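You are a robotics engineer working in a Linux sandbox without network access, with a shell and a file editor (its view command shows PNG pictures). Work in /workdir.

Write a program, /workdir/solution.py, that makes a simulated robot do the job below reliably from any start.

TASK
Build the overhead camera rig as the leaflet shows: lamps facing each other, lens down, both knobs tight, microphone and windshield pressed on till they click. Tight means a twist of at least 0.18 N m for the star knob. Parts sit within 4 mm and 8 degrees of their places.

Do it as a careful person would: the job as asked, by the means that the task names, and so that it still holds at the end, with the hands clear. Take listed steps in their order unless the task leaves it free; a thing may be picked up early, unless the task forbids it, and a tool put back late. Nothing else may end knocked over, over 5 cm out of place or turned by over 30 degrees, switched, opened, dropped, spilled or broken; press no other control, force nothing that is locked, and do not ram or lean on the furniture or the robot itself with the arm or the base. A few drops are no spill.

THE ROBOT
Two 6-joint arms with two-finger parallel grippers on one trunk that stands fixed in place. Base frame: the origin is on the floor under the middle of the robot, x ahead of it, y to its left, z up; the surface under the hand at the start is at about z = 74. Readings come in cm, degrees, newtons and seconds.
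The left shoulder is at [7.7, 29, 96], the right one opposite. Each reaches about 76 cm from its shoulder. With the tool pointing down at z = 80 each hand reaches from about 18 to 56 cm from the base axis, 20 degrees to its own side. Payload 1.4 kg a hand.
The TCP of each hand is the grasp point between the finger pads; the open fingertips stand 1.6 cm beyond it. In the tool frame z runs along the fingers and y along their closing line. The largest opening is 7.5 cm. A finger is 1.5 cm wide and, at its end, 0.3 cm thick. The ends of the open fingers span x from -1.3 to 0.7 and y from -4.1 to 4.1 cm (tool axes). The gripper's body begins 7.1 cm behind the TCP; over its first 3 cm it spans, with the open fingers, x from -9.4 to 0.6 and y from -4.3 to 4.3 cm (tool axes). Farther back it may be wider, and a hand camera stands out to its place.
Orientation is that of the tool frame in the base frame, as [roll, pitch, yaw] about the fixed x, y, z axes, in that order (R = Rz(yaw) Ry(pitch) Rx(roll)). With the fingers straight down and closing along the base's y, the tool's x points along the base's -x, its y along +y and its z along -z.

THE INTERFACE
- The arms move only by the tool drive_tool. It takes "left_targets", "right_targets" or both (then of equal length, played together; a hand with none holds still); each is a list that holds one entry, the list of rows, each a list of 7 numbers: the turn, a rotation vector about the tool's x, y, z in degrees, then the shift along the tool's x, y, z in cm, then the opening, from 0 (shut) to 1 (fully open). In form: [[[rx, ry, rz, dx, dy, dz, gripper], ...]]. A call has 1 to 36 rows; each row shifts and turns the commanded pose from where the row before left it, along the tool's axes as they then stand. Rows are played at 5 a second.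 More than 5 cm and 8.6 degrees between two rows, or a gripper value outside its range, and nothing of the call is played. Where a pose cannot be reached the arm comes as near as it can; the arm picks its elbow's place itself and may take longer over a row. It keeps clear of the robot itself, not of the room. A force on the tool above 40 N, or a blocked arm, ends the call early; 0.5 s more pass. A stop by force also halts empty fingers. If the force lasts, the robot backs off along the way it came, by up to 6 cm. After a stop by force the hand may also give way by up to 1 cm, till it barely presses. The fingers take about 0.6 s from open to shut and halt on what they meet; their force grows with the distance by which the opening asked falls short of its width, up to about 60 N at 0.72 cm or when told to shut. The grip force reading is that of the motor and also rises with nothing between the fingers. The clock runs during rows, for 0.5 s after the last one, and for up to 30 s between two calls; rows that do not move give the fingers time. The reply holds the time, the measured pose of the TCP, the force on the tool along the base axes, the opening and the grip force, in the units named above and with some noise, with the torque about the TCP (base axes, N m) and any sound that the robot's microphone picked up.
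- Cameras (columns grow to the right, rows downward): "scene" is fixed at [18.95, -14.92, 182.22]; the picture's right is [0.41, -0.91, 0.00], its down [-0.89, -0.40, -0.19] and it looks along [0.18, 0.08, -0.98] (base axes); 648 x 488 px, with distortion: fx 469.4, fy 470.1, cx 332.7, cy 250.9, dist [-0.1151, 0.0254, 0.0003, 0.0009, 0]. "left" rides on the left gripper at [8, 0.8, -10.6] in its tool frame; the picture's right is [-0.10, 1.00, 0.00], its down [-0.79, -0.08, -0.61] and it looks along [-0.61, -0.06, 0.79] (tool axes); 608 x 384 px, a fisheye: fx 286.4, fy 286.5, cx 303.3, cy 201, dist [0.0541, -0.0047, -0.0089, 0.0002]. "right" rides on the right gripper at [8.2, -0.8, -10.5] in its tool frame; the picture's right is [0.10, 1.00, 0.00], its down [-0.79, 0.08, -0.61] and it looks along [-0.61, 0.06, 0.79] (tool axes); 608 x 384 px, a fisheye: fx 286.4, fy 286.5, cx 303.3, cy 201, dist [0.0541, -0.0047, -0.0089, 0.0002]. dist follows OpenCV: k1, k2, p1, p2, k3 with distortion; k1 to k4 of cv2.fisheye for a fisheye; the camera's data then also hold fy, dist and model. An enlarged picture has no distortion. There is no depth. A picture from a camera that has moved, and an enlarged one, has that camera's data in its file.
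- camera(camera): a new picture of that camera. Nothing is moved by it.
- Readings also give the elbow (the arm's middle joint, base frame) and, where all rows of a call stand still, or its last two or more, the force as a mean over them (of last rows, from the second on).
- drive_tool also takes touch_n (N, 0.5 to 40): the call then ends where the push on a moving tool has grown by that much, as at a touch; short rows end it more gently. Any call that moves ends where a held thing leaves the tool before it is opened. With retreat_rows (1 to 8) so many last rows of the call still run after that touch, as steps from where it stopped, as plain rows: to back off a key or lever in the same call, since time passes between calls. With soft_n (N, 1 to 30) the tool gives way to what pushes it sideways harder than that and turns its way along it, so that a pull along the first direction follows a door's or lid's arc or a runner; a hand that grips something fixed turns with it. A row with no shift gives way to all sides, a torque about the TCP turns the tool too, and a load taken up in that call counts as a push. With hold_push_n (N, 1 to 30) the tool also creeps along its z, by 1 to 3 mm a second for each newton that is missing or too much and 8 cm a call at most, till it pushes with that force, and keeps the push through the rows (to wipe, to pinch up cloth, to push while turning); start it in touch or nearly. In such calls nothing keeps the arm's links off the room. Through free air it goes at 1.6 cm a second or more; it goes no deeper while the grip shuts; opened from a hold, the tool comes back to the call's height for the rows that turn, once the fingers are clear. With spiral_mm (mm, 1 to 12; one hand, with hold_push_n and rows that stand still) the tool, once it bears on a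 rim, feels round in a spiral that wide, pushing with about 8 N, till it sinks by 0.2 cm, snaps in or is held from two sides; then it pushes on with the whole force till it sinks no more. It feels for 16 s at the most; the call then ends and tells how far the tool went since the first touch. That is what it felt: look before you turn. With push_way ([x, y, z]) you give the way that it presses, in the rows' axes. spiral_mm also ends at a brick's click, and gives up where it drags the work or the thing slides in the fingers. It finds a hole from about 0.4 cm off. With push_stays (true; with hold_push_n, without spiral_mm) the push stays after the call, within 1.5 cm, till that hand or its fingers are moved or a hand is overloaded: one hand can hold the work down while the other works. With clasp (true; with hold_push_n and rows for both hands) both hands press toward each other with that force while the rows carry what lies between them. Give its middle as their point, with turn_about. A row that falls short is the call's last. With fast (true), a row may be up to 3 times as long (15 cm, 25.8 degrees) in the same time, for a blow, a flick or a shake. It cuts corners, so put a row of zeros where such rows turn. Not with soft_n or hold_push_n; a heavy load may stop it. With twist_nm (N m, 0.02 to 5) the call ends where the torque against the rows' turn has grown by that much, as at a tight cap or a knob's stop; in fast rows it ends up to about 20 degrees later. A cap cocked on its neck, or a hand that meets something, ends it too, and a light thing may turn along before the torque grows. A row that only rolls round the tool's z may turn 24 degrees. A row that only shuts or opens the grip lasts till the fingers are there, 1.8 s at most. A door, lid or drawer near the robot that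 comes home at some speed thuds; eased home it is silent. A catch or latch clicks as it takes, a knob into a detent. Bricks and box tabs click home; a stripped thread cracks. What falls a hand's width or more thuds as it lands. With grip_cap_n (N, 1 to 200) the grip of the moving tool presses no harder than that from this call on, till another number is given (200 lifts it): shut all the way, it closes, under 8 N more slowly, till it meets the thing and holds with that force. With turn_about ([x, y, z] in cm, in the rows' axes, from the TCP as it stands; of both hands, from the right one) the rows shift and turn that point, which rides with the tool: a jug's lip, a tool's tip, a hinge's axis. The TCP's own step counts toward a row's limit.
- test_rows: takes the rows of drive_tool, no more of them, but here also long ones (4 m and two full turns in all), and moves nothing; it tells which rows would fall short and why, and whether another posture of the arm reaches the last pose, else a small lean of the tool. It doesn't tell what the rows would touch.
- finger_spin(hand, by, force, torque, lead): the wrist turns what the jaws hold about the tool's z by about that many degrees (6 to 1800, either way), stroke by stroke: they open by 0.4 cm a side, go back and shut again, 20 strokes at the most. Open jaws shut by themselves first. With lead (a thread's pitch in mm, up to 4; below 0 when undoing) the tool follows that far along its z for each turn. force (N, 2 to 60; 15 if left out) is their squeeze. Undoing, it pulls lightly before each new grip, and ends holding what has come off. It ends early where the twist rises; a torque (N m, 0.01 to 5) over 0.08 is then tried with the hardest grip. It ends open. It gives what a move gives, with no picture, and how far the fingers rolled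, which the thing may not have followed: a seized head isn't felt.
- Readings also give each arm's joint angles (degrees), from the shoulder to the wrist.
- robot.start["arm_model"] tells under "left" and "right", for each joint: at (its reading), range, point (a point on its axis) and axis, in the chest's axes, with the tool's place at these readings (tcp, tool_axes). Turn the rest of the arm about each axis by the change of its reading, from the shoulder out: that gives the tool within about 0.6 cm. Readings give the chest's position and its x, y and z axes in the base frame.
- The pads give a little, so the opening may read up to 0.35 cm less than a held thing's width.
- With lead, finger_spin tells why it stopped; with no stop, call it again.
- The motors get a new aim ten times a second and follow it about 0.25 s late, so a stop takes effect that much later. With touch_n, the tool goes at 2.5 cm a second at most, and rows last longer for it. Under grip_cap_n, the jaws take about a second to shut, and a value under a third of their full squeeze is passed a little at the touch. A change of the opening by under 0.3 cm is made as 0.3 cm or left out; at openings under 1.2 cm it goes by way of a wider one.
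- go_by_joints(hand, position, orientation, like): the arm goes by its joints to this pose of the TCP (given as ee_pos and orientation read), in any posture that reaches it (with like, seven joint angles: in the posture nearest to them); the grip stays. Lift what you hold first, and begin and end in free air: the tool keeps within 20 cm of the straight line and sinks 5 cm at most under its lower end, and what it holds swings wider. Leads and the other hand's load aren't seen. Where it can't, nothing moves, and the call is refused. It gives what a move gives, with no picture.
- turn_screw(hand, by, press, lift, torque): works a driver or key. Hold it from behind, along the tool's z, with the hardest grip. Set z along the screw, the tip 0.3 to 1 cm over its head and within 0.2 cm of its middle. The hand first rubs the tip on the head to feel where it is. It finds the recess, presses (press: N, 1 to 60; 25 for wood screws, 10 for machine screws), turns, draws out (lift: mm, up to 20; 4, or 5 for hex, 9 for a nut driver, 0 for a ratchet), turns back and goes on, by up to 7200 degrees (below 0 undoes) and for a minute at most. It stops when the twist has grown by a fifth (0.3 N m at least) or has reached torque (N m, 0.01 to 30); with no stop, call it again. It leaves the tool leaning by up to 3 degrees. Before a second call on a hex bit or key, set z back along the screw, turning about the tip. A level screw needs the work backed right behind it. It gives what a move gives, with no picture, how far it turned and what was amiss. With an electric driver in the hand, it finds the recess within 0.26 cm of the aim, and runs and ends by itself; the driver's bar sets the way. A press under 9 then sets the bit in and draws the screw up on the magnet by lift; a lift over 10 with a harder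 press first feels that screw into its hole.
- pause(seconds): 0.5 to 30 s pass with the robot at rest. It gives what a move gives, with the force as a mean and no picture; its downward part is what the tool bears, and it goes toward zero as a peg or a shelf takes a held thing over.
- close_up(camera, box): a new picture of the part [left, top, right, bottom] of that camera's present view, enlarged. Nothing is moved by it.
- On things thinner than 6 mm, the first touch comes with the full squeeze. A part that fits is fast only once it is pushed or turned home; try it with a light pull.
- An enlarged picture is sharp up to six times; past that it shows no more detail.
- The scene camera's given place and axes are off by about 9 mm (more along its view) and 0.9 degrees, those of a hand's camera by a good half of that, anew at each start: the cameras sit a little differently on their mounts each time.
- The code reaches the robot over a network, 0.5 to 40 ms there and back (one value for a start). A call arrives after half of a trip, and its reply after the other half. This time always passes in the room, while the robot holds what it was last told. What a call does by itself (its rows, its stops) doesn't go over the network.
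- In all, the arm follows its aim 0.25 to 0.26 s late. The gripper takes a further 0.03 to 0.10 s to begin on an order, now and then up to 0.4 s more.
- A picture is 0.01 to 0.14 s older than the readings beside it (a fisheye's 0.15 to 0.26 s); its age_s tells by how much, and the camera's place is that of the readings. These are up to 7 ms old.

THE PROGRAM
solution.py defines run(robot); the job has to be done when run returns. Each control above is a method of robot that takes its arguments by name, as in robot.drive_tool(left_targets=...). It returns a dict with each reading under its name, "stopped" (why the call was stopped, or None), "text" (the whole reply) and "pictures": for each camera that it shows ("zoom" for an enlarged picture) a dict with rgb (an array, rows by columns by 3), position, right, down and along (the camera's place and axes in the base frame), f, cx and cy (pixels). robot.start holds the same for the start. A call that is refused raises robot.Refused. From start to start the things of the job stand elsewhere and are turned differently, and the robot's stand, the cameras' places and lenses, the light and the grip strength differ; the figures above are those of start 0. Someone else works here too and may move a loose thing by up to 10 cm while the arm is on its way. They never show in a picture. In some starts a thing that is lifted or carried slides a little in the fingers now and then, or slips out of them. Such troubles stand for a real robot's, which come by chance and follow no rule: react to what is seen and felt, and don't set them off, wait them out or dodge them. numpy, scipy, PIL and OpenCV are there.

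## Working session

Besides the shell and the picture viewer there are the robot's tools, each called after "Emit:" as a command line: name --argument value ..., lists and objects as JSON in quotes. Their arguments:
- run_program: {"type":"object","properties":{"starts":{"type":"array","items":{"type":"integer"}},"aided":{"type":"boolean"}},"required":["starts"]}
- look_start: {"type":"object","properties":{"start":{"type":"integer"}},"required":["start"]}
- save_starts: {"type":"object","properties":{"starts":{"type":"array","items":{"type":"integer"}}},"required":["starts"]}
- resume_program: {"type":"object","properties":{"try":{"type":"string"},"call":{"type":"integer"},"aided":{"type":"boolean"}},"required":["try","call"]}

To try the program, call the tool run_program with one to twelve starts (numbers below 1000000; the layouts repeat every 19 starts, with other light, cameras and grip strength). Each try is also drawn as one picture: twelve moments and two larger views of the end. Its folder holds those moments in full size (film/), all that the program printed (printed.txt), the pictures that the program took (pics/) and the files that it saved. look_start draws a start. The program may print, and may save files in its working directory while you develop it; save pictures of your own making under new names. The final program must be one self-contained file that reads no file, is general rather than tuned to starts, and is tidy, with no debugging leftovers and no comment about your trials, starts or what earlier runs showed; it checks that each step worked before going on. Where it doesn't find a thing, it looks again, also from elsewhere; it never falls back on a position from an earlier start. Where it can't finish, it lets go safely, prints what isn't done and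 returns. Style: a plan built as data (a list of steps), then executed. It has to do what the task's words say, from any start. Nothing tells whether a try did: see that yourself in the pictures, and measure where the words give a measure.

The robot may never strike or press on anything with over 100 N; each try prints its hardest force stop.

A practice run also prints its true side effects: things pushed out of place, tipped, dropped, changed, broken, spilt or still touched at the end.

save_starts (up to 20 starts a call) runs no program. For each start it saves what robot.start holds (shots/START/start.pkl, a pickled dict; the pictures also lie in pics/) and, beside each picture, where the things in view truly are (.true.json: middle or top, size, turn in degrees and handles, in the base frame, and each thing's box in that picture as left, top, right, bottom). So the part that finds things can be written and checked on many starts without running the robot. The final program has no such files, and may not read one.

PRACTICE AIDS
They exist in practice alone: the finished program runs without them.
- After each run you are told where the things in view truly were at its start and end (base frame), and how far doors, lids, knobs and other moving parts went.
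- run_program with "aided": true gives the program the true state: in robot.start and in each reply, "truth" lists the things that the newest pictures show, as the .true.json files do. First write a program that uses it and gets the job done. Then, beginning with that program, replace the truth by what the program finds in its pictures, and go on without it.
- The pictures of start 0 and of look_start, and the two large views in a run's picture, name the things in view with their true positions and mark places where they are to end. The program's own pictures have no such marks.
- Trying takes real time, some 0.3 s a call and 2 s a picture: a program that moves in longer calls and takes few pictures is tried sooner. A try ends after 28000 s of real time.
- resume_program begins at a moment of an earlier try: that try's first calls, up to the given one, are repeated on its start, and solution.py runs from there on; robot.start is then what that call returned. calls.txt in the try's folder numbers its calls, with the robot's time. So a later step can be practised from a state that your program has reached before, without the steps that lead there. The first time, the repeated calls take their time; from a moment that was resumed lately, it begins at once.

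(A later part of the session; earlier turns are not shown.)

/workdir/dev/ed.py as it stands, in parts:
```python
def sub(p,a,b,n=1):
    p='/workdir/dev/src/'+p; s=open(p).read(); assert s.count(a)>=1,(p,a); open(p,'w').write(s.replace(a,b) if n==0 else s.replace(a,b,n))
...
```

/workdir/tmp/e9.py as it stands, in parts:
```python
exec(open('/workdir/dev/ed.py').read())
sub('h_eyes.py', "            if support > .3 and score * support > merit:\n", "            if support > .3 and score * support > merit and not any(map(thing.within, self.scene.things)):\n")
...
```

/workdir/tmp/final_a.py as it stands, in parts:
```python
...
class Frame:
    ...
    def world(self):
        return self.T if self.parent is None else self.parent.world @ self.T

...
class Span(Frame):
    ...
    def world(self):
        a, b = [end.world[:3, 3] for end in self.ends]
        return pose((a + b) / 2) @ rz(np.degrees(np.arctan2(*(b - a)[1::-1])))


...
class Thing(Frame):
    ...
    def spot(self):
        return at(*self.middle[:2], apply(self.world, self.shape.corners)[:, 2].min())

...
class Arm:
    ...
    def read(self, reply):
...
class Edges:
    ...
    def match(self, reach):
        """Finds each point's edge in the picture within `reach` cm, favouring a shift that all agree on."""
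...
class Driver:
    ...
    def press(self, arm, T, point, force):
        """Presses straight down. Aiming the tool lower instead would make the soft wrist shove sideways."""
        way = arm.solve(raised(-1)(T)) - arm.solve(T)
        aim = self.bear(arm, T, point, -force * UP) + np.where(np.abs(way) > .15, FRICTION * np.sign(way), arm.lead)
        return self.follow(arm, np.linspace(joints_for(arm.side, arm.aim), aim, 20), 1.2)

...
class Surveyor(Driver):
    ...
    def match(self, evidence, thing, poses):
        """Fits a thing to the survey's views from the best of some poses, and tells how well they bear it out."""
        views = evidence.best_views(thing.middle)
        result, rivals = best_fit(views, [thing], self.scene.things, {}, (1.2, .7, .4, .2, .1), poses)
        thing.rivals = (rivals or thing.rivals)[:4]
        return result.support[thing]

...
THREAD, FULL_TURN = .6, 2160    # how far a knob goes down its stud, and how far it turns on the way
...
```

```bash
cd /workdir && grep -H " pull " runs/0[345]*/log.txt | sed -E 's#runs/##; s#/log.txt:##; s/ +/ /g; s/start//' > tmp/pulls.txt; wc -l tmp/pulls.txt; python - <<'E'
import re,numpy as np
rows=[]
for l in open('/workdir/tmp/pulls.txt'):
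    m=re.match(r'(\S+)\[(\d+) \d+s\] pull (\S+) \[(.*?)\] \[(.*?)\]',l)
    if m: rows.append((m[1],int(m[2]),float(m[3]),np.array(m[4].split(),float),np.array(m[5].split(),float)))
g=np.array([r[2] for r in rows]); print(len(rows)); print(np.histogram(g,np.arange(0,2.6,.1)))
for r in sorted(rows,key=lambda r:r[2]):
    if r[2]>.82: print(r[0],r[1],r[2],r[3][:3],r[4])
print('caught: z', np.percentile([r[3][2] for r in rows if r[2]<.82],[0,5,25,50,75,95,100]), 'fz', np.percentile([r[4][2] for r in rows if r[2]<.82],[0,5,25,50,75,95,100]))
E
```

```text
310 tmp/pulls.txt
310
(array([  0,   0,   0,   0,   1, 134,  13,   0,   0,   0,   2,   4,   5,
         4,   9,   8,  14,  19,  18,  17,  19,  18,  18,   3,   1]), array([0. , 0.1, 0.2, 0.3, 0.4, 0.5, 0.6, 0.7, 0.8, 0.9, 1. , 1.1, 1.2,
       1.3, 1.4, 1.5, 1.6, 1.7, 1.8, 1.9, 2. , 2.1, 2.2, 2.3, 2.4, 2.5]))
042_1016 1518 1.0 [-0.56  0.04  0.96] [-0.7  0.7 -0.9]
042_1016 1210 1.04 [-0.25  0.33  1.01] [-2.5  1.1 -1.2]
042_310 1546 1.1 [0.09 0.18 1.13] [-2.7 -1.6 -2.8]
031_149 789 1.16 [ 0.08 -0.04  1.14] [-0.7 -0.4 -1.6]
042_1016 1693 1.16 [-0.22  0.1   1.18] [ 0.1  0.3 -1.9]
041_1017 764 1.17 [ 0.01 -0.06  1.11] [-0.5 -0.6 -2.2]
036_176 751 1.21 [-0.35 -0.22  1.17] [-4.   0.8 -3.4]
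042_1016 1494 1.22 [-0.47  0.06  1.22] [ 1.5 -0.6  0.8]
042_310 1188 1.25 [-0.35 -0.26  1.35] [-1.8 -1.6 -0.7]
042_1016 1361 1.27 [-0.18  0.52  1.25] [-0.6 -0.3 -1.1]
042_310 1535 1.27 [0.31 0.16 1.27] [-0.1  0.  -0.7]
042_310 1244 1.33 [-0.25 -0.28  1.46] [-0.6 -1.9 -1. ]
042_310 1222 1.34 [-0.27  0.02  1.45] [-1.6 -1.7 -2. ]
042_1016 1477 1.39 [-0.29  0.11  1.4 ] [ 0.3 -0.1 -0.1]
042_310 982 1.4 [-0.14 -0.11  1.35] [-1.9 -1.7 -0.7]
042_1016 1466 1.41 [-0.68  0.16  1.43] [-3.4  0.9 -1.8]
042_1016 1199 1.42 [-0.25  0.32  1.41] [-8.6  3.2 -3.4]
042_1016 1410 1.42 [-0.03  0.19  1.4 ] [-0.8 -0.2 -0.9]
050_406 840 1.43 [-0.19  0.    1.42] [ 0.9 -0.9 -1.4]
042_1016 1158 1.45 [-0.04  0.22  1.44] [ 0.5  0.6 -0.7]
042_310 1405 1.45 [-0.25 -0.17  1.44] [-3.2 -1.7 -1.5]
042_1016 1177 1.46 [-0.15  0.38  1.5 ] [-2.3  0.8 -1.2]
042_310 1136 1.47 [-0.28 -0.13  1.46] [-2.2 -1.5 -1.2]
042_310 1211 1.49 [-0.29  0.03  1.6 ] [-3.2 -1.9 -1.3]
042_310 1352 1.5 [-0.21 -0.1   1.49] [-1.5 -2.7 -1.6]
042_1016 1372 1.52 [-0.09  0.46  1.5 ] [-0.3 -0.8 -0.4]
042_1016 1486 1.52 [-0.43  0.17  1.53] [-0.5 -1.  -0.7]
042_1016 1381 1.55 [-0.23  0.32  1.52] [-0.3  0.2 -0.6]
042_1016 1390 1.56 [-0.35  0.16  1.52] [-0.2 -0.9 -1.3]
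042_1016 1429 1.56 [-0.22  0.1   1.53] [ 0.5 -0.3 -1.1]
042_310 1385 1.56 [-0.31  0.08  1.55] [-1.5 -0.9 -0.3]
042_310 931 1.59 [-0.04  0.2   1.56] [-2.3 -2.4 -1.2]
042_310 1146 1.61 [-0.22  0.23  1.61] [-0.1 -2.1 -0.8]
042_310 1298 1.61 [-0.24  0.01  1.57] [-2.  -2.  -1.1]
042_310 1278 1.62 [-0.13  0.22  1.66] [-2.4 -1.  -1. ]
031_159 707 1.63 [-0.08  0.1   1.62] [-1.1  0.4 -0.8]
042_310 1427 1.63 [-0.43  0.16  1.63] [-1.1 -0.8 -0.3]
044_319 1189 1.63 [ 0.16 -0.04  1.63] [-0.1 -0.5 -0.9]
042_303 651 1.64 [0.06 0.12 1.71] [ 0.2  0.3 -1.7]
042_310 953 1.65 [-0.39  0.32  1.62] [-1.5 -0.9 -1.3]
042_310 1199 1.65 [-0.18  0.06  1.76] [-0.8 -1.7 -1.6]
045_303 979 1.65 [-0.    0.01  1.65] [-1.9  0.3 -2. ]
036_173 642 1.67 [-0.08  0.03  1.66] [-0.9 -0.1 -1.7]
030_127 575 1.68 [0.07 0.25 1.67] [-0.4 -0.5 -1.7]
031_157 811 1.7 [-0.58  0.01  1.7 ] [ 0.4 -0.3 -2.1]
042_1016 1168 1.7 [-0.01  0.35  1.69] [-2.2  1.  -0.7]
042_1016 1148 1.71 [-0.2 -0.   1.7] [-0.6  0.1 -0.8]
042_1016 1438 1.71 [-0.27  0.22  1.68] [ 0.1 -0.4 -1.4]
042_310 943 1.71 [-0.35  0.23  1.68] [-0.9 -1.  -0.5]
042_310 1364 1.71 [-0.5   0.24  1.7 ] [-2.3 -1.6 -0.8]
042_310 1415 1.71 [-0.29  0.05  1.7 ] [-1.  -1.4 -1.6]
031_153 805 1.72 [ 0.01 -0.08  1.71] [-0.9 -0.4 -0.4]
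042_310 1099 1.72 [-0.47  0.01  1.72] [-1.7 -1.5 -1.2]
042_310 1036 1.73 [-0.02 -0.16  1.71] [-2.1 -1.8 -0.7]
041_1017 754 1.74 [-0.11  0.1   1.71] [-0.4 -0.9 -1.1]
030_138 785 1.75 [-0.05  0.15  1.74] [ 0.1  0.2 -1.1]
045_303 967 1.75 [-0.11  0.2   1.77] [ 0.  -0.1 -2.1]
042_310 1436 1.76 [-0.3   0.02  1.75] [-2.9 -1.2  0. ]
042_1016 1706 1.77 [0.18 0.16 1.78] [ 0.1 -0.1 -0.8]
042_310 1111 1.77 [-0.21  0.06  1.77] [-2.8 -2.2 -1.2]
042_1016 1420 1.78 [-0.23  0.08  1.76] [ 1.2 -0.2  0.1]
042_310 1056 1.78 [-0.25  0.03  1.76] [-2.2 -2.6 -1.8]
042_310 1308 1.78 [-0.41 -0.06  1.75] [-1.6 -0.4 -1.1]
050_399 584 1.78 [-0.03 -0.05  1.78] [ 0.4 -0.4 -1.2]
042_310 1318 1.79 [-0.22  0.2   1.77] [-2.8 -2.7 -0.3]
042_310 1088 1.8 [-0.01  0.05  1.79] [-2.7 -2.2 -1.5]
042_310 1266 1.8 [-0.56 -0.01  1.85] [-8.4 -7.  -5.5]
050_403 613 1.8 [ 0.07 -0.06  1.79] [-0.8  1.1 -2. ]
042_310 1121 1.81 [-0.14  0.05  1.8 ] [-2.7 -1.7 -2.2]
050_406 636 1.81 [0.18 0.05 1.82] [ 1.2  0.4 -2.6]
044_321 1028 1.82 [-0.21  0.13  1.85] [-0.6  0.2 -1.8]
050_403 673 1.82 [-0.15  0.09  1.81] [-0.4 -0.4 -0.6]
031_153 815 1.84 [0.02 0.1  1.82] [-1.4  1.1 -1.5]
036_172 631 1.84 [ 0.25 -0.03  1.81] [-0.7  0.2 -0.6]
036_172 792 1.85 [-0.23  0.01  1.83] [-2.1  0.4 -0.4]
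045_303 1014 1.85 [ 0.24 -0.31  1.83] [-2.  -0.1 -0.8]
050_417 734 1.85 [-0.06  0.11  1.89] [-0.2 -0.9 -0.8]
038_203 821 1.86 [ 0.49 -0.37  1.88] [-0.6 -1.4 -1.3]
043_314 832 1.86 [ 0.08 -0.01  1.86] [-0.8 -1.7 -0.8]
036_184 716 1.87 [-0.05  0.16  1.9 ] [ 0.5 -0.4 -1. ]
044_319 1177 1.87 [-0.29  0.2   1.87] [ 0.4  0.2 -1. ]
042_310 992 1.88 [-0.38  0.11  1.83] [-1.2 -1.8 -0.8]
042_310 1330 1.88 [-0.45  0.03  1.86] [-0.9 -2.2 -0.9]
036_188 695 1.91 [ 0.09 -0.09  1.93] [-0.7  0.1 -2.3]
042_310 1002 1.91 [-0.11  0.05  1.86] [-2.6 -2.2 -1. ]
031_156 745 1.93 [-0.36 -0.05  1.93] [-0.5 -0.3 -1.1]
036_175 695 1.93 [-0.12 -0.01  1.96] [ 0.2  0.  -0.7]
038_205 934 1.94 [-0.13  0.17  1.92] [ 0.6  0.4 -1. ]
030_122 605 1.95 [-0.22 -0.12  1.94] [ 0.9 -0.3 -1. ]
050_404 611 1.95 [-0.04  0.22  1.9 ] [ 0.5 -0.3 -1.5]
031_152 779 1.96 [-0.32 -0.02  1.95] [-2.   1.3 -0.4]
036_173 652 1.96 [-0.06  0.02  1.97] [-2.5 -0.3 -0.3]
036_172 801 1.97 [ 0.15 -0.09  1.93] [-1.2 -0.1 -1.3]
042_310 1012 1.97 [-0.18  0.14  1.92] [-5.5 -5.9 -2.5]
030_128 562 1.98 [ 0.16 -0.14  1.91] [-0.2  0.1 -1.3]
050_404 735 1.98 [-0.05  0.13  1.97] [ 0.9  0.4 -1.3]
036_187 746 1.99 [-0.09  0.24  1.99] [-2.9  1.3 -0.4]
038_205 943 1.99 [-0.09  0.18  1.97] [-0.7 -0.9 -1.1]
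045_303 957 1.99 [0.13 0.22 1.91] [-0.9  1.  -1.8]
050_409 774 1.99 [-0.07 -0.1   1.91] [-2.1  0.1 -0.8]
038_196 724 2.0 [-0.08  0.09  2.  ] [-0.9 -1.7 -1.2]
050_406 790 2.0 [ 0.19 -0.24  1.98] [-2.   1.  -1.1]
036_171 896 2.01 [0.05 0.2  1.99] [ 0.3  0.1 -0.7]
042_310 1254 2.01 [-0.38  0.36  2.07] [-2.7 -2.3 -1. ]
042_310 1155 2.02 [-0.31  0.15  2.02] [-2.7 -1.3 -1.2]
036_184 728 2.03 [-0.03  0.27  2.07] [ 1.4  0.3 -0.6]
043_317 1017 2.03 [0.11 0.17 2.01] [-0.2  0.2 -1.3]
050_403 637 2.03 [ 0.02 -0.23  2.02] [-0.6 -0.1 -0.7]
050_406 627 2.03 [0.06 0.03 2.04] [ 0.3 -1.  -0.5]
031_143 636 2.04 [-0.21  0.01  1.99] [-2.  -0.4 -1. ]
050_400 620 2.04 [0.03 0.   2.02] [ 0.9  0.1 -1.3]
050_402 890 2.04 [-0.07 -0.11  2.04] [-0.6 -2.4 -1.4]
030_128 553 2.05 [-0.03  0.12  1.99] [-0.1 -0.5 -0.9]
050_408 636 2.06 [-0.15  0.    2.05] [-0.8 -0.8 -1.6]
050_400 629 2.07 [0.03 0.13 2.04] [ 0.  -0.1 -1. ]
044_314 766 2.08 [0.09 0.15 2.05] [-0.8  0.  -0.4]
036_187 734 2.09 [-0.14  0.11  2.09] [-1.3  0.7 -0.8]
050_403 625 2.09 [-0.24  0.13  2.07] [1.7 1.  0.4]
050_406 656 2.09 [0.41 0.06 2.09] [ 0.7  0.7 -1.7]
038_203 832 2.1 [0.49 0.04 2.11] [-2.6 -1.6 -1.2]
042_310 962 2.1 [-0.18  0.18  2.07] [-1.9 -2.5 -0.6]
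050_406 810 2.11 [0.12 0.1  2.08] [-2.2  1.1 -0.9]
030_123 770 2.12 [-0.24 -0.15  2.08] [-2.7 -1.3 -0.8]
031_152 790 2.13 [-0.02  0.07  2.1 ] [-0.6  1.1 -1. ]
031_157 799 2.13 [-0.39  0.21  2.14] [ 0.8 -0.1 -1.4]
038_180 727 2.13 [-0.17  0.03  2.1 ] [-2.4  0.7 -0.4]
044_319 1167 2.13 [ 0.12 -0.04  2.13] [-2.7  0.7 -1.3]
050_403 647 2.13 [-0.27  0.04  2.14] [-1.  -0.6 -0.4]
050_406 819 2.13 [-0.    0.12  2.1 ] [-1.1  1.  -0.3]
036_173 791 2.14 [ 0.53 -0.01  2.11] [-2.1  0.4 -0.9]
050_399 710 2.14 [-0.02 -0.04  2.12] [-2.6  1.5 -1.6]
038_205 955 2.15 [-0.11  0.18  2.14] [-1.5  0.9 -1.6]
050_406 647 2.15 [-0.06 -0.02  2.16] [-0.6 -0.6 -1.6]
030_138 773 2.17 [0.12 0.29 2.16] [ 1.3  0.3 -0.1]
043_314 853 2.17 [0.27 0.11 2.18] [-0.9 -1.5 -2. ]
038_180 601 2.18 [-0.16 -0.03  2.19] [-1.7  0.3 -0.6]
050_406 800 2.19 [0.24 0.04 2.16] [-0.8  1.8  0.3]
042_310 1166 2.2 [-0.01  0.12  2.19] [-2.8 -2.2 -1. ]
043_314 843 2.2 [ 0.39 -0.12  2.22] [-1.1 -2.2 -0.8]
031_149 780 2.21 [-0.06  0.16  2.19] [ 3.8 -1.8  1.6]
042_310 1046 2.21 [-0.19  0.08  2.2 ] [ 0.3 -0.7 -0.4]
044_319 1155 2.21 [-0.37 -0.03  2.21] [-0.7  0.3 -0.9]
050_401 796 2.21 [0.06 0.18 2.16] [ 0.5 -0.1 -1.1]
041_1017 777 2.22 [ 0.3  -0.25  2.16] [-0.8 -2.1 -1.3]
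041_1017 790 2.22 [-0.18  0.21  2.16] [-2.7 -2.  -1. ]
038_196 712 2.23 [-0.03  0.05  2.22] [-1.8 -0.3 -1. ]
043_314 822 2.23 [0.09 0.15 2.24] [ 0.3 -0.3 -0.6]
045_303 1026 2.24 [-0.12  0.14  2.24] [-0.1  0.4 -1. ]
042_310 1375 2.25 [-0.24  0.01  2.23] [-4.3 -4.  -2.1]
045_303 1004 2.25 [0.22 0.13 2.22] [-0.8  0.6 -1.4]
030_150 804 2.27 [-0.17  0.09  2.26] [-3.2  0.8 -1.9]
036_172 620 2.27 [0.3  0.11 2.25] [ 1.5  0.2 -0.7]
030_117 881 2.29 [0.17 0.36 2.26] [-1.3 -0.9 -1.6]
030_122 740 2.3 [-0.1   0.16  2.21] [-3.2  2.1 -0.9]
031_167 914 2.3 [0.16 0.22 2.25] [-2.3  1.1 -0.3]
043_314 876 2.33 [0.17 0.17 2.36] [6.  5.8 1.5]
042_310 1066 2.4 [-0.11  0.18  2.39] [-2.  -1.7 -1.1]
043_315 791 2.4 [-0.09  0.06  2.45] [-1.8  0.3 -1.8]
036_173 781 2.43 [0.02 0.   2.41] [-2.1  1.7 -2.1]
036_170 724 2.62 [ 0.31 -0.04  2.64] [1.2 1.6 0. ]
045_303 945 2.64 [-0.1  -0.11  2.6 ] [-1.7  1.1 -1. ]
042_307 896 3.87 [0.13 0.19 3.96] [-3.1 -2.3 -1. ]
caught: z [0.59   0.66   0.79   1.115  1.3825 1.6795 1.89  ] fz [-7.9   -6.3   -4.9   -3.4   -2.775 -2.    -0.4  ]
```

```bash
cd /workdir && export OMP_NUM_THREADS=1 && sed -n 220,240p dev/src/i_hands.py; ls runs/051_start2011/pics | grep png | sort -n | tail -175 | sed 's/.png//; s/_left/l/; s/_right/r/; s/_zoom/z/' | tr '\n' ' '
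```

```text
        self.rub(arm, poses, seat.world[:3, 3], forces)

    def catch(self, arm, spot, bar):
        """Gives the held knob a first turn on its stud, and tells by a light pull whether the thread has caught.

        If it has, the knob either stays down or takes this end of the bar along."""
        knob, rest = arm.held, bar.T
        poses = spot.world @ at(z=THREAD) @ rz(np.linspace(0, -FIRST_TURN, 7)) @ inv(knob.T)
        self.rub(arm, poses, spot.world[:3, 3], -3 * UP)
        self.lift(arm, 1.2)
        end = delta(bar.world, spot.world)[0]
        tilted = rest @ at(-end) @ ry(-np.degrees([0, .4, .8, 1.2]) / (2 * end)) @ at(end)
        self.measure([bar, knob], mouth_regions(knob, spot), (.4, .15, .06, .04), tilted)
        gap, bar.T = delta(bar.world, knob.world)[2] - bar.shape.high[2], rest
        note('   pull', gap, delta(spot.world, knob.world), arm.force)  #dbg
        if gap < THREAD + .55:
            self.press(arm, poses[-1], spot.world[:3, 3], 3)
        return gap < THREAD + .55

    def enter(self, arm, seat, guides):
        """Gets the held part into its seat's mouth, by sight and then by feel."""
927z 928r 929z 931l 932z 933r 934z 936l 937z 938r 939z 962l 963z 964r 965z 967l 968z 969r 970z 972l 973z 974r 975z 999l 1000z 1001r 1002z 1005l 1006z 1007r 1008z 1010l 1011z 1012r 1013z 1015l 1016z 1017r 1018z 1043l 1044z 1045r 1046z 1048l 1049z 1050r 1051z 1053l 1054z 1055r 1056z 1058l 1059z 1060r 1061z 1081l 1082z 1083r 1084z 1086l 1087z 1088r 1089z 1093l 1094z 1095r 1096z 1120l 1121z 1122r 1123z 1125l 1126z 1127r 1128z 1131l 1132z 1133r 1134z 1137l 1138z 1139r 1140z 1142l 1143z 1144r 1145z 1172l 1173z 1174r 1175z 1182l 1183z 1187l 1189l 1191l 1193l 1195l 1197l 1199l 1201l 1203l 1206r 1208r 1210r 1212r 1214r 1216r 1218r 1220r 1222r 1225r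 1226z 1229r 1230z 1239l 1240z 1241r 1242z 1249r 1250z 1253r 1254z 1260l 1261z 1262r 1263z 1265l 1266z 1267r 1268z 1270l 1271z 1272r 1273z 1277l 1278z 1279r 1280z 1285l 1286z 1287r 1288z 1291l 1292z 1293r 1294z 1297l 1298z 1301l 1302z 1311l 1312z 1313r 1314z 1317l 1318z 1319r 1320z 1322l 1323z 1324r 1325z 1330l 1331z 1332r 1333z 1337l 1338z 1339r 1340z 1343l 1344z 1345r 1346z 
```

```bash
cd /workdir && python - <<'E'
import cv2,numpy as np
ims=[]
for n in (937,939,973,975,1016,1018,1087,1089,1143,1145,1271,1273):
    im=cv2.imread(f'/workdir/runs/051_start2011/pics/{n}_zoom.png'); im=cv2.resize(im,(350,350),interpolation=cv2.INTER_AREA)[::-1,::-1].copy()
    im=(255*(im/255.)**.7).astype(np.uint8)
    cv2.putText(im,str(n),(3,14),0,.5,(0,255,255),1); ims.append(im)
cv2.imwrite('/workdir/tmp/c2011.png',np.vstack([np.hstack(ims[i:i+4]) for i in (0,4,8)]))
E
```

```text
(no output)
```

View /workdir/tmp/c2011.png

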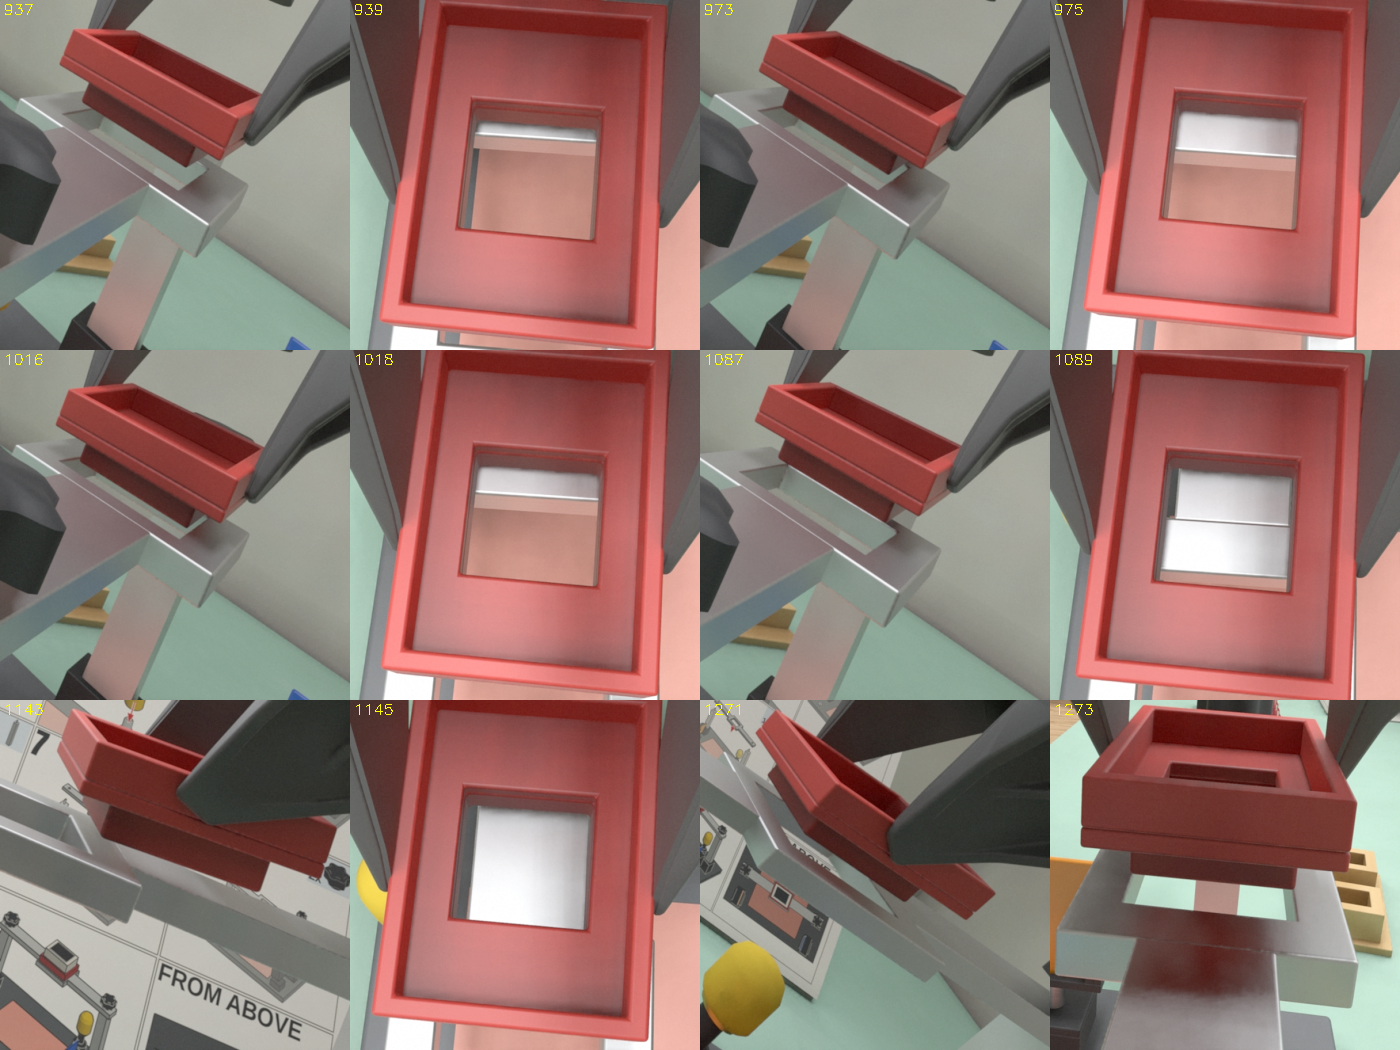

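```bash
cd /workdir && export OMP_NUM_THREADS=1 && python - <<'E'
exec(open('/workdir/dev/ed.py').read())
sub('i_hands.py','''        if gap < THREAD + .55:
            self.press(arm, poses[-1], spot.world[:3, 3], 3)
        return gap < THREAD + .55
''','''        if caught := gap < THREAD + .2:
            self.press(arm, poses[-1], spot.world[:3, 3], 3)
        return caught
''')
E
python dev/build.py && sed -n '572,720p;900,982p;1136,1163p;1501,1527p' tmp/final_a.py
```

```text
class Arm:
    """One arm: where its tool truly is for given motor readings, learnt from what its camera sees."""

    # Uncertainty of the arm's footing (6), joint zeros (6), sag per N m (6) and camera mount (6).
    PRIOR = np.array([1.5, 1.5, 1.5, 1.5, 1.5, 1.5] + [2.5] * 6 + [.01, .1, .1, .25, .6, .3] + [.6] * 3 + [1] * 3)
    USUAL = np.array([0] * 12 + [0, .07, .07, .2, .5, 0] + [0] * 6, float)
    # How far a single pose strays from the learnt model.
    STRAY = np.array([.08] * 3 + [.15] * 3)

    def __init__(self, name, start):
        self.name, self.side = name, 1 if name == 'left' else -1
        self.lens = Lens(start['pictures'][name])
        self.errors, self.doubt = self.USUAL.copy(), np.diag(self.PRIOR ** 2)
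        self.sightings, self.mount_sighting = [], None
        self.correction = np.eye(4)
        self.tool = Frame(np.eye(4))
        self.fingers, self.palm = Frame(np.eye(4), self.tool), Frame(np.eye(4), self.tool)
        self.held, self.opening, self.gap = None, 1.0, None
        self.aim, self.lead = None, np.zeros(6)     # the motors' aim as a pose, and how far friction keeps it ahead
        self.located = False                        # whether the hand's pose has been seen since it last travelled
        self.read(start)
        self.given_mount = inv(self.reading) @ self.lens.given_pose
        self.camera = Frame(self.given_mount, self.tool)

    def read(self, reply):
        R = Rotation.from_euler('xyz', reply[self.name + '_orientation'], degrees=True).as_matrix()
        self.reading = pose(reply[self.name + '_ee_pos'], R)
        self.q = joints_for(self.side, self.reading)
        self.torque = np.array(reply[self.name + '_torque'])
        if self.aim is None or reply.get('stopped'):
            self.aim = self.reading
        ahead = joints_for(self.side, self.aim) - self.q
        self.lead = np.clip(ahead, -FRICTION, FRICTION)
        self.strain = STIFFNESS * (ahead - self.lead)
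        self.tool.T = self.correction @ self.bent_pose()
        gap = reply[self.name + '_finger_gap']
        if self.gap is None or abs(gap - self.gap) > .02:
            self.gap, self.fingers.shape, self.palm.shape = gap, finger_shape(gap), palm_shape(gap)

    def footing(self, errors):
        foot = at(6, 30 * self.side, 96)
        return foot @ motion(errors[:6]) @ inv(foot)

    def true_links(self, q, errors=None):
        errors = self.errors if errors is None else errors
        bent = q + errors[6:12] + errors[12:18] * gravity_torques(self.side, q)
        return [self.footing(errors) @ frame for frame in links(self.side, bent)]

    def true_pose(self, q, errors=None):
        return self.true_links(q, errors)[-1]

    def bent_pose(self):
        """The tool's present pose by the model, with the arm bent by what it presses on."""
        return self.true_pose(self.q - self.errors[12:18] * self.strain)

    def feel_free(self):
        """Takes it that the hand touches nothing, so that only friction keeps the joints from their aim."""
        self.aim, self.strain = links(self.side, self.q + self.lead)[-1], np.zeros(6)
        self.tool.T = self.correction @ self.bent_pose()

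    def solve(self, T):
        """The motor angles that bring the tool to the true pose T."""
        bent = joints_for(self.side, inv(self.correction @ self.footing(self.errors)) @ T)
        q = bent - self.errors[6:12]
        for _ in range(2):
            q = bent - self.errors[6:12] - self.errors[12:18] * gravity_torques(self.side, q)
        return q

    def slack(self, q):
        return np.minimum(slack(q), slack(q + self.errors[6:12]))

    def balls(self, q, gap, load=None):
        """Balls that fill the hand, its load and the forearm, for each set of joint angles."""
        frames = self.true_links(q)
        lens = apply(self.given_mount, [0, 0, -1.5])
        groups = [(frames[6], finger_balls(gap)), (frames[6], np.array(PALM_BALLS + [(*lens, 2.7)]))]
        groups += [(frames[j], np.array(balls)) for j, balls in LINK_BALLS.items()]
        if load is not None:
            balls = load.shape.outline()
            groups.append((frames[6] @ load.T, balls))
        placed = []
        for frame, balls in groups:
            centres = apply(self.correction @ frame, balls[..., :3])
            placed.append(np.concatenate([centres, np.broadcast_to(balls[..., 3:], centres.shape[:-1] + (1,))], -1))
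        return np.concatenate(placed, -2)

    def room_for(self, load, q):
        """The least distance between the load and the arm's own upper arm, for each set of joint angles."""
        frames = self.true_links(q)
        points = apply(inv(frames[1]) @ frames[6] @ load.T, load.shape.outline()[:, :3])
        return length(points - points.clip(0, [0, 0, 26.4])).min(-1) - 6

    def bulk(self):
        """A few large balls that enclose the arm as it stands."""
        frames = self.true_links(self.q)
        parts = {1: [(0, 0, z, 6) for z in (9, 18, 26.4)], **LINK_BALLS,
                 6: [(-1, 0, -1, 5.2), (-4.4, 0, -7, 8), (-4.4, 0, -15, 5), (7, 0, -11.5, 4.5)]}
        return np.array([(*apply(frames[j], ball[:3]), ball[3]) for j, balls in parts.items() for ball in balls])

    def screen(self):
        """Balls that fill what of the arm may hide things from the other arm's camera, but for the fingers."""
        fingers = len(finger_balls(self.gap))
        return np.vstack([self.balls(self.q, self.gap)[fingers:], self.bulk()[:3]])

    def camera_pose(self, q, errors):
        return self.true_pose(q, errors) @ self.given_mount @ motion(errors[18:])

    def camera_jacobian(self, q, onward=np.eye(4)):
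        """How a frame that rides on the camera moves with each of the errors."""
        here = self.camera_pose(q, self.errors) @ onward
        moved = [self.camera_pose(q, self.errors + 1e-3 * step) @ onward for step in np.eye(24)]
        return np.stack([delta(here, there) for there in moved], -1) * 1e3

    def uncertainty(self, onward):
        """The covariance of the present pose of a frame that rides on the camera."""
        J = self.camera_jacobian(self.q, onward)
        return 2 * (J @ self.doubt @ J.T + np.diag(self.STRAY ** 2))

    def pixels(self, points):
        return self.lens.project(apply(inv(self.camera.world), points))

    def learn(self):
        """Fits the arm's errors to all sightings: motor angles, the camera's pose there, and its covariance."""
        for _ in range(3):
            H = np.diag(self.PRIOR ** -2.0)
            b = H @ (self.USUAL - self.errors)
            if self.mount_sighting:
                seen, covariance = self.mount_sighting
                weight = np.linalg.inv(covariance)
                H[18:, 18:] += weight
                b[18:] += weight @ (delta(self.given_mount, seen) - self.errors[18:])
            if self.sightings:
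                q, seen, covariance = map(np.array, zip(*self.sightings))
                misses, J = delta(self.camera_pose(q, self.errors), seen), self.camera_jacobian(q)
                weights = np.linalg.inv(covariance + np.diag(self.STRAY ** 2))
                surprise = np.einsum('ni,nij,nj->n', misses, weights, misses)
                weights /= (1 + surprise / max(20, 3 * np.median(surprise)))[:, None, None]
                H += np.einsum('nia,nij,njb->ab', J, weights, J, optimize=True)
                b += np.einsum('nia,nij,nj->a', J, weights, misses, optimize=True)
            self.doubt = np.linalg.inv(H)
            self.errors = self.errors + self.doubt @ b
        self.camera.T = self.given_mount @ motion(self.errors[18:])
        self.correct(self.bent_pose())

    def correct(self, T):
        """Takes T as the tool's present pose, and nearby poses as off by the same amount."""
        self.correction = T @ inv(self.bent_pose())
        self.tool.T = T



def spread(frame, shift, turning, axes=np.eye(4)):
    """A covariance of a frame's pose in its own axes, from standard deviations along the given axes."""
    R = np.kron(np.eye(2), frame.world[:3, :3].T @ axes[:3, :3])
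    return R @ np.diag(np.r_[np.broadcast_to(shift, 3), np.broadcast_to(turning, 3)] ** 2.0) @ R.T


def on_table(frame):
    """A thing that rests aslant may rock."""
    height, tilt = (.15, 8) if .3 < abs(frame.world[2, 2]) < .9 else (.02, .2)
    return spread(frame, (1, 1, height), (tilt, tilt, 12))


def propped(frame):
    """A thing that has fallen may lean on something."""
    return spread(frame, .6, 12)


def in_slot(frame):
    return spread(frame, (.15, .15, .05), (2, 2, 3))


def in_hand(frame):
    """The pads fix a part along their closing line; it can slide and swivel between them."""
    return spread(frame, (.4, .08, .4), (2, 8, 2), frame.parent.world)


def in_seat(frame):
    return spread(frame, .3, 4)


def in_place(frame):
    """The rig has some play, and the more so the higher up."""
    sway = .03 + .006 * (frame.world[2, 3] - TABLE)
    return spread(frame, (sway, sway, .03), .5)


@dataclass
class Fit:
    support: dict       # per thing: the share of its edges that the pictures bear out
    clearest: dict      # the same in the one picture that shows it best
    poorest: dict       # and in the one that bears it out least
    balance: dict       # the number of its edge points that are borne out, less a part of the others
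    information: dict   # per frame: what the pictures alone tell about it

    def covariance(self, frame):
        return np.linalg.inv(self.information[frame] + 1e-3 * np.eye(6))


def fit(views, things, others, priors, reaches=(.5, .2, .08, .05)):
    """Moves the frames in `priors` (frame: covariance) till the things' edges lie on those in the pictures."""
    frames = list(priors)
    starts = [frame.T for frame in frames]
    prior = linalg.block_diag(*[np.linalg.inv(priors[frame]) for frame in frames])
    for reach in reaches:
        found = [e for view in views for thing in things if (e := view.edges(thing, [*things, *others]))]
        for edges in found:
            edges.match(reach)
        for relax in (.5, .3, .2, .12):
            H, b = np.zeros_like(prior), np.zeros(len(prior))
            for edges in found:
                misses, J = edges.misses(), edges.jacobian(frames)
                tolerance = max(relax * edges.width, 1.5 * edges.noise)
                if relax == .5:
                    tolerance += np.median(np.abs(misses))
                weight = edges.weight / (1 + (misses / tolerance) ** 2) ** 2 / edges.noise ** 2
                weight *= min(1, 50 / len(misses))
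                H, b = H + J.T @ (J * weight[:, None]), b + J.T @ (misses * weight)
            drift = np.concatenate([delta(start, frame.T) for start, frame in zip(starts, frames)])
            for frame, step in zip(frames, np.linalg.solve(H + prior, b - prior @ drift).reshape(-1, 6)):
                frame.T = frame.T @ motion(step)
    support, clearest, poorest, balance = {}, {}, {}, {}
    for thing in things:
        own = [edges for edges in found if edges.thing is thing]
        hits, counts = np.array([(0, 0)] + [(edges.hits().sum(), len(edges.points)) for edges in own]).T
        support[thing], clearest[thing] = hits.sum() / (counts.sum() + 5), (hits / (counts + 15)).max()
        poorest[thing] = min([clearest[thing]] + [edges.weakest() for edges in own])
        balance[thing] = (hits - .6 * (counts - hits)).sum()
    information = {frame: H[6 * i:6 * i + 6, 6 * i:6 * i + 6] for i, frame in enumerate(frames)}
    return Fit(support, clearest, poorest, balance, information)




def best_fit(views, things, others, priors, reaches, poses, enough=1.0):
    """Fits with the first thing starting from each of several poses, and keeps the best outcome.

    It ends once every picture bears the thing out `enough`. A thing on the table is also tried the other way round.
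    Gives the fit, and the poses that did nearly as well."""
    def trial(T):
        for frame, start in starts.items():
            frame.T = start
        thing.T = T
        result = fit(views, things, others, {**priors, thing: thing.stance(thing)}, reaches)
        return result.support[thing] + .02 * (not trials), result, {frame: frame.T for frame in (thing, *priors)}

    thing, starts, trials = things[0], {frame: frame.T for frame in priors}, []
    for T in poses:
        trials.append(trial(T))
        if trials[-1][1].poorest[thing] > enough:
            break
    trials.sort(key=lambda each: -each[0])
    support, result, ends = trials[0]
    if thing.parent is None and support > .3:
        twins = [trials[0]] + [trial(ends[thing] @ twin) for twin in thing.kind.twins]
        _, result, ends = max(twins, key=lambda each: each[1].balance[thing] * (1 + .03 * (each[2] is ends)))
    for frame, T in ends.items():
        frame.T = T
    return result, [ends[thing] for other, _, ends in trials[1:] if other > .7 * support]

def plan_lookout(scene, arm, points, elsewhere):
    """Joint angles from which the arm's camera has a good view of some points, well away from the other arm."""
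    other, spot = scene.other(arm), points.mean(0)
    q = np.random.default_rng(0).uniform([-35, -30, 50, -10, 50, -80], [70, 50, 135, 82, 130, 80], (30000, 6))
    q = np.vstack([arm.q, q])
    cameras = arm.camera_pose(q, arm.errors)
    off_centre = arm.lens.project(apply(inv(cameras), spot)) - arm.lens.centre + [0, 95]
    sight = cameras[:, :3, 3] - spot
    merit = 30 / np.maximum(length(sight), 22) - length((q - arm.q) * SWEEP) / 250
    for viewer in [other] * int(length(other.tool.T[:3, 3] - spot) < 20) + [arm] * elsewhere:
        merit *= .3 + length(np.cross(unit(sight), unit(viewer.camera.world[:3, 3] - spot)))
    fitting = np.flatnonzero((np.abs(off_centre) < [160, 45]).all(1) & (cameras[:, 2, 3] > TABLE + 16))
    balls = arm.balls(q[fitting], arm.gap)
    low = (balls[..., 2] - balls[..., 3]).min(1) < TABLE + 11
    fitting = fitting[~low & (apart(balls, other.bulk()) > 7) & (arm.slack(q[fitting]) > 5)]
    fitting = fitting[np.argsort(-merit[fitting])[:600]]
    fitting = fitting[scene.clearance(arm, q[fitting], arm.gap) > 2.9]
    if not len(fitting):
        return None
    eyes = cameras[fitting, None, :3, 3]
    lines = points + np.linspace(.1, .95, 30)[:, None, None, None] * (eyes - points)
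    blocked = (scene.distance(lines.reshape(-1, 3), [other.tool], 1) < 0).reshape(lines.shape[:-1]).any(0)
    blocked |= screened(eyes, points, np.vstack([other.balls(other.q, other.gap), other.screen()]))
    blocked |= ~arm.lens.shows(arm.lens.project(apply(inv(cameras[fitting]), points)), np.array([75, 10]))
    merit = merit[fitting] * (1.05 - blocked.mean(1)) ** 2
    return q[fitting[merit.argmax()]]
```

Emit:
run_program --starts '[2011,2008]'

```text
start 2011: the program ran to its end; ended at 1490 s after 1028 calls; force stops 0; side effects: none; picture: runs/052_start2011/film.png
truly, at the start (base frame, cm): square post middle [59.2, 27.8, 83.0], turned -98.0 degrees; video lamp middle [50.0, 15.5, 78.0], turned -85.0 degrees; orange filter middle [54.9, -36.4, 77.5], turned -113.0 degrees; square post middle [58.4, 21.3, 83.0], turned -98.0 degrees; video lamp middle [51.7, -49.3, 78.0], turned -143.0 degrees; blue filter middle [57.5, -30.4, 77.5], turned -113.0 degrees; cross bar middle [30.7, -6.6, 74.5], turned 90.0 degrees; camera cradle middle [37.8, -30.4, 75.2], turned -28.0 degrees; little camera middle [51.0, 35.5, 75.9], turned 148.0 degrees; star knob middle [60.2, -8.2, 75.0], turned -133.0 degrees; star knob middle [41.9, 18.2, 75.0], turned 12.0 degrees; microphone middle [38.2, -42.4, 75.1], turned -152.0 degrees; windshield middle [39.3, -51.1, 75.5], turned -148.0 degrees; rig base middle [46.5, -6.0, 76.7], turned -90.0 degrees; post block middle [58.8, 24.6, 75.4], turned -98.0 degrees; filter block middle [56.3, -33.5, 75.1], turned -113.0 degrees
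truly, at the end (base frame, cm): square post middle [48.3, 7.0, 84.0], turned -90.0 degrees; video lamp middle [40.9, 6.0, 79.6], turned 0.0 degrees; orange filter middle [40.9, 5.2, 82.6], turned -180.0 degrees; square post middle [48.3, -18.9, 84.0], turned 179.0 degrees; video lamp middle [40.9, -18.0, 79.6], turned 180.0 degrees; blue filter middle [40.9, -17.2, 82.6], turned -180.0 degrees; cross bar middle [48.3, -6.0, 91.1], turned -89.0 degrees; camera cradle middle [48.3, -6.1, 91.8], turned -89.0 degrees; little camera middle [48.3, -6.1, 92.9], turned 91.0 degrees; star knob middle [48.3, -18.9, 92.6], turned 147.0 degrees; star knob middle [48.3, 6.9, 92.6], turned 39.0 degrees; microphone middle [53.1, -13.0, 78.6], turned -119.0 degrees; windshield middle [53.1, -13.0, 81.3], turned -134.0 degrees; white candle middle [53.0, 50.8, 78.7], turned -90.0 degrees; filter block middle [56.0, -33.4, 75.1], turned -112.0 degrees; red candle middle [53.0, 54.4, 78.7], turned -90.0 degrees
The rig is built.

start 2008: the program ran to its end; ended at 1432 s after 1007 calls; force stops 0; side effects: none; picture: runs/052_start2008/film.png
truly, at the start (base frame, cm): square post middle [45.8, 25.0, 83.0], turned -63.0 degrees; video lamp middle [55.8, 40.0, 78.0], turned 96.0 degrees; orange filter middle [53.9, -33.6, 77.5], turned -84.0 degrees; square post middle [48.9, 19.1, 83.0], turned -63.0 degrees; video lamp middle [61.8, -30.5, 78.0], turned -163.0 degrees; blue filter middle [53.2, -27.0, 77.5], turned -84.0 degrees; cross bar middle [30.7, -11.1, 74.5], turned -88.0 degrees; camera cradle middle [37.7, -37.2, 75.2], turned 175.0 degrees; little camera middle [28.6, 14.5, 75.9], turned 116.0 degrees; star knob middle [63.8, -6.0,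 75.0], turned 13.0 degrees; star knob middle [60.3, 2.2, 75.0], turned -67.0 degrees; microphone middle [43.5, -30.2, 75.1], turned -144.0 degrees; windshield middle [41.0, -44.2, 75.5], turned 34.0 degrees; post block middle [47.4, 22.1, 75.4], turned -63.0 degrees; rig base middle [46.5, -6.0, 76.7], turned -90.0 degrees; filter block middle [53.7, -30.3, 75.1], turned -84.0 degrees
truly, at the end (base frame, cm): square post middle [48.3, 7.0, 84.0], turned -91.0 degrees; video lamp middle [40.9, 6.0, 79.6], turned 0.0 degrees; orange filter middle [40.9, 5.2, 82.6], turned 1.0 degrees; square post middle [48.3, -19.0, 84.0], turned -1.0 degrees; video lamp middle [40.9, -18.0, 79.6], turned -179.0 degrees; blue filter middle [40.9, -17.2, 82.6], turned -178.0 degrees; cross bar middle [48.3, -6.1, 91.1], turned 90.0 degrees; camera cradle middle [48.3, -6.0, 91.8], turned 90.0 degrees; little camera middle [48.4, -6.0, 92.9], turned 90.0 degrees; star knob middle [48.3, -19.0, 92.6], turned -18.0 degrees; star knob middle [48.3, 7.0, 92.6], turned -53.0 degrees; microphone middle [53.1, -13.0, 78.6], turned 140.0 degrees; windshield middle [53.1, -13.0, 81.3], turned -125.0 degrees; post block middle [47.0, 21.9, 75.4], turned -64.0 degrees; filter block middle [53.6, -30.3, 75.1], turned -85.0 degrees; white candle middle [53.0, 50.8, 78.7], turned -90.0 degrees
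right lamp: the lamp has shifted
right lamp: the lamp has shifted
right lamp: the lamp has shifted
left knob: the star knob has shifted
The rig is built.
```

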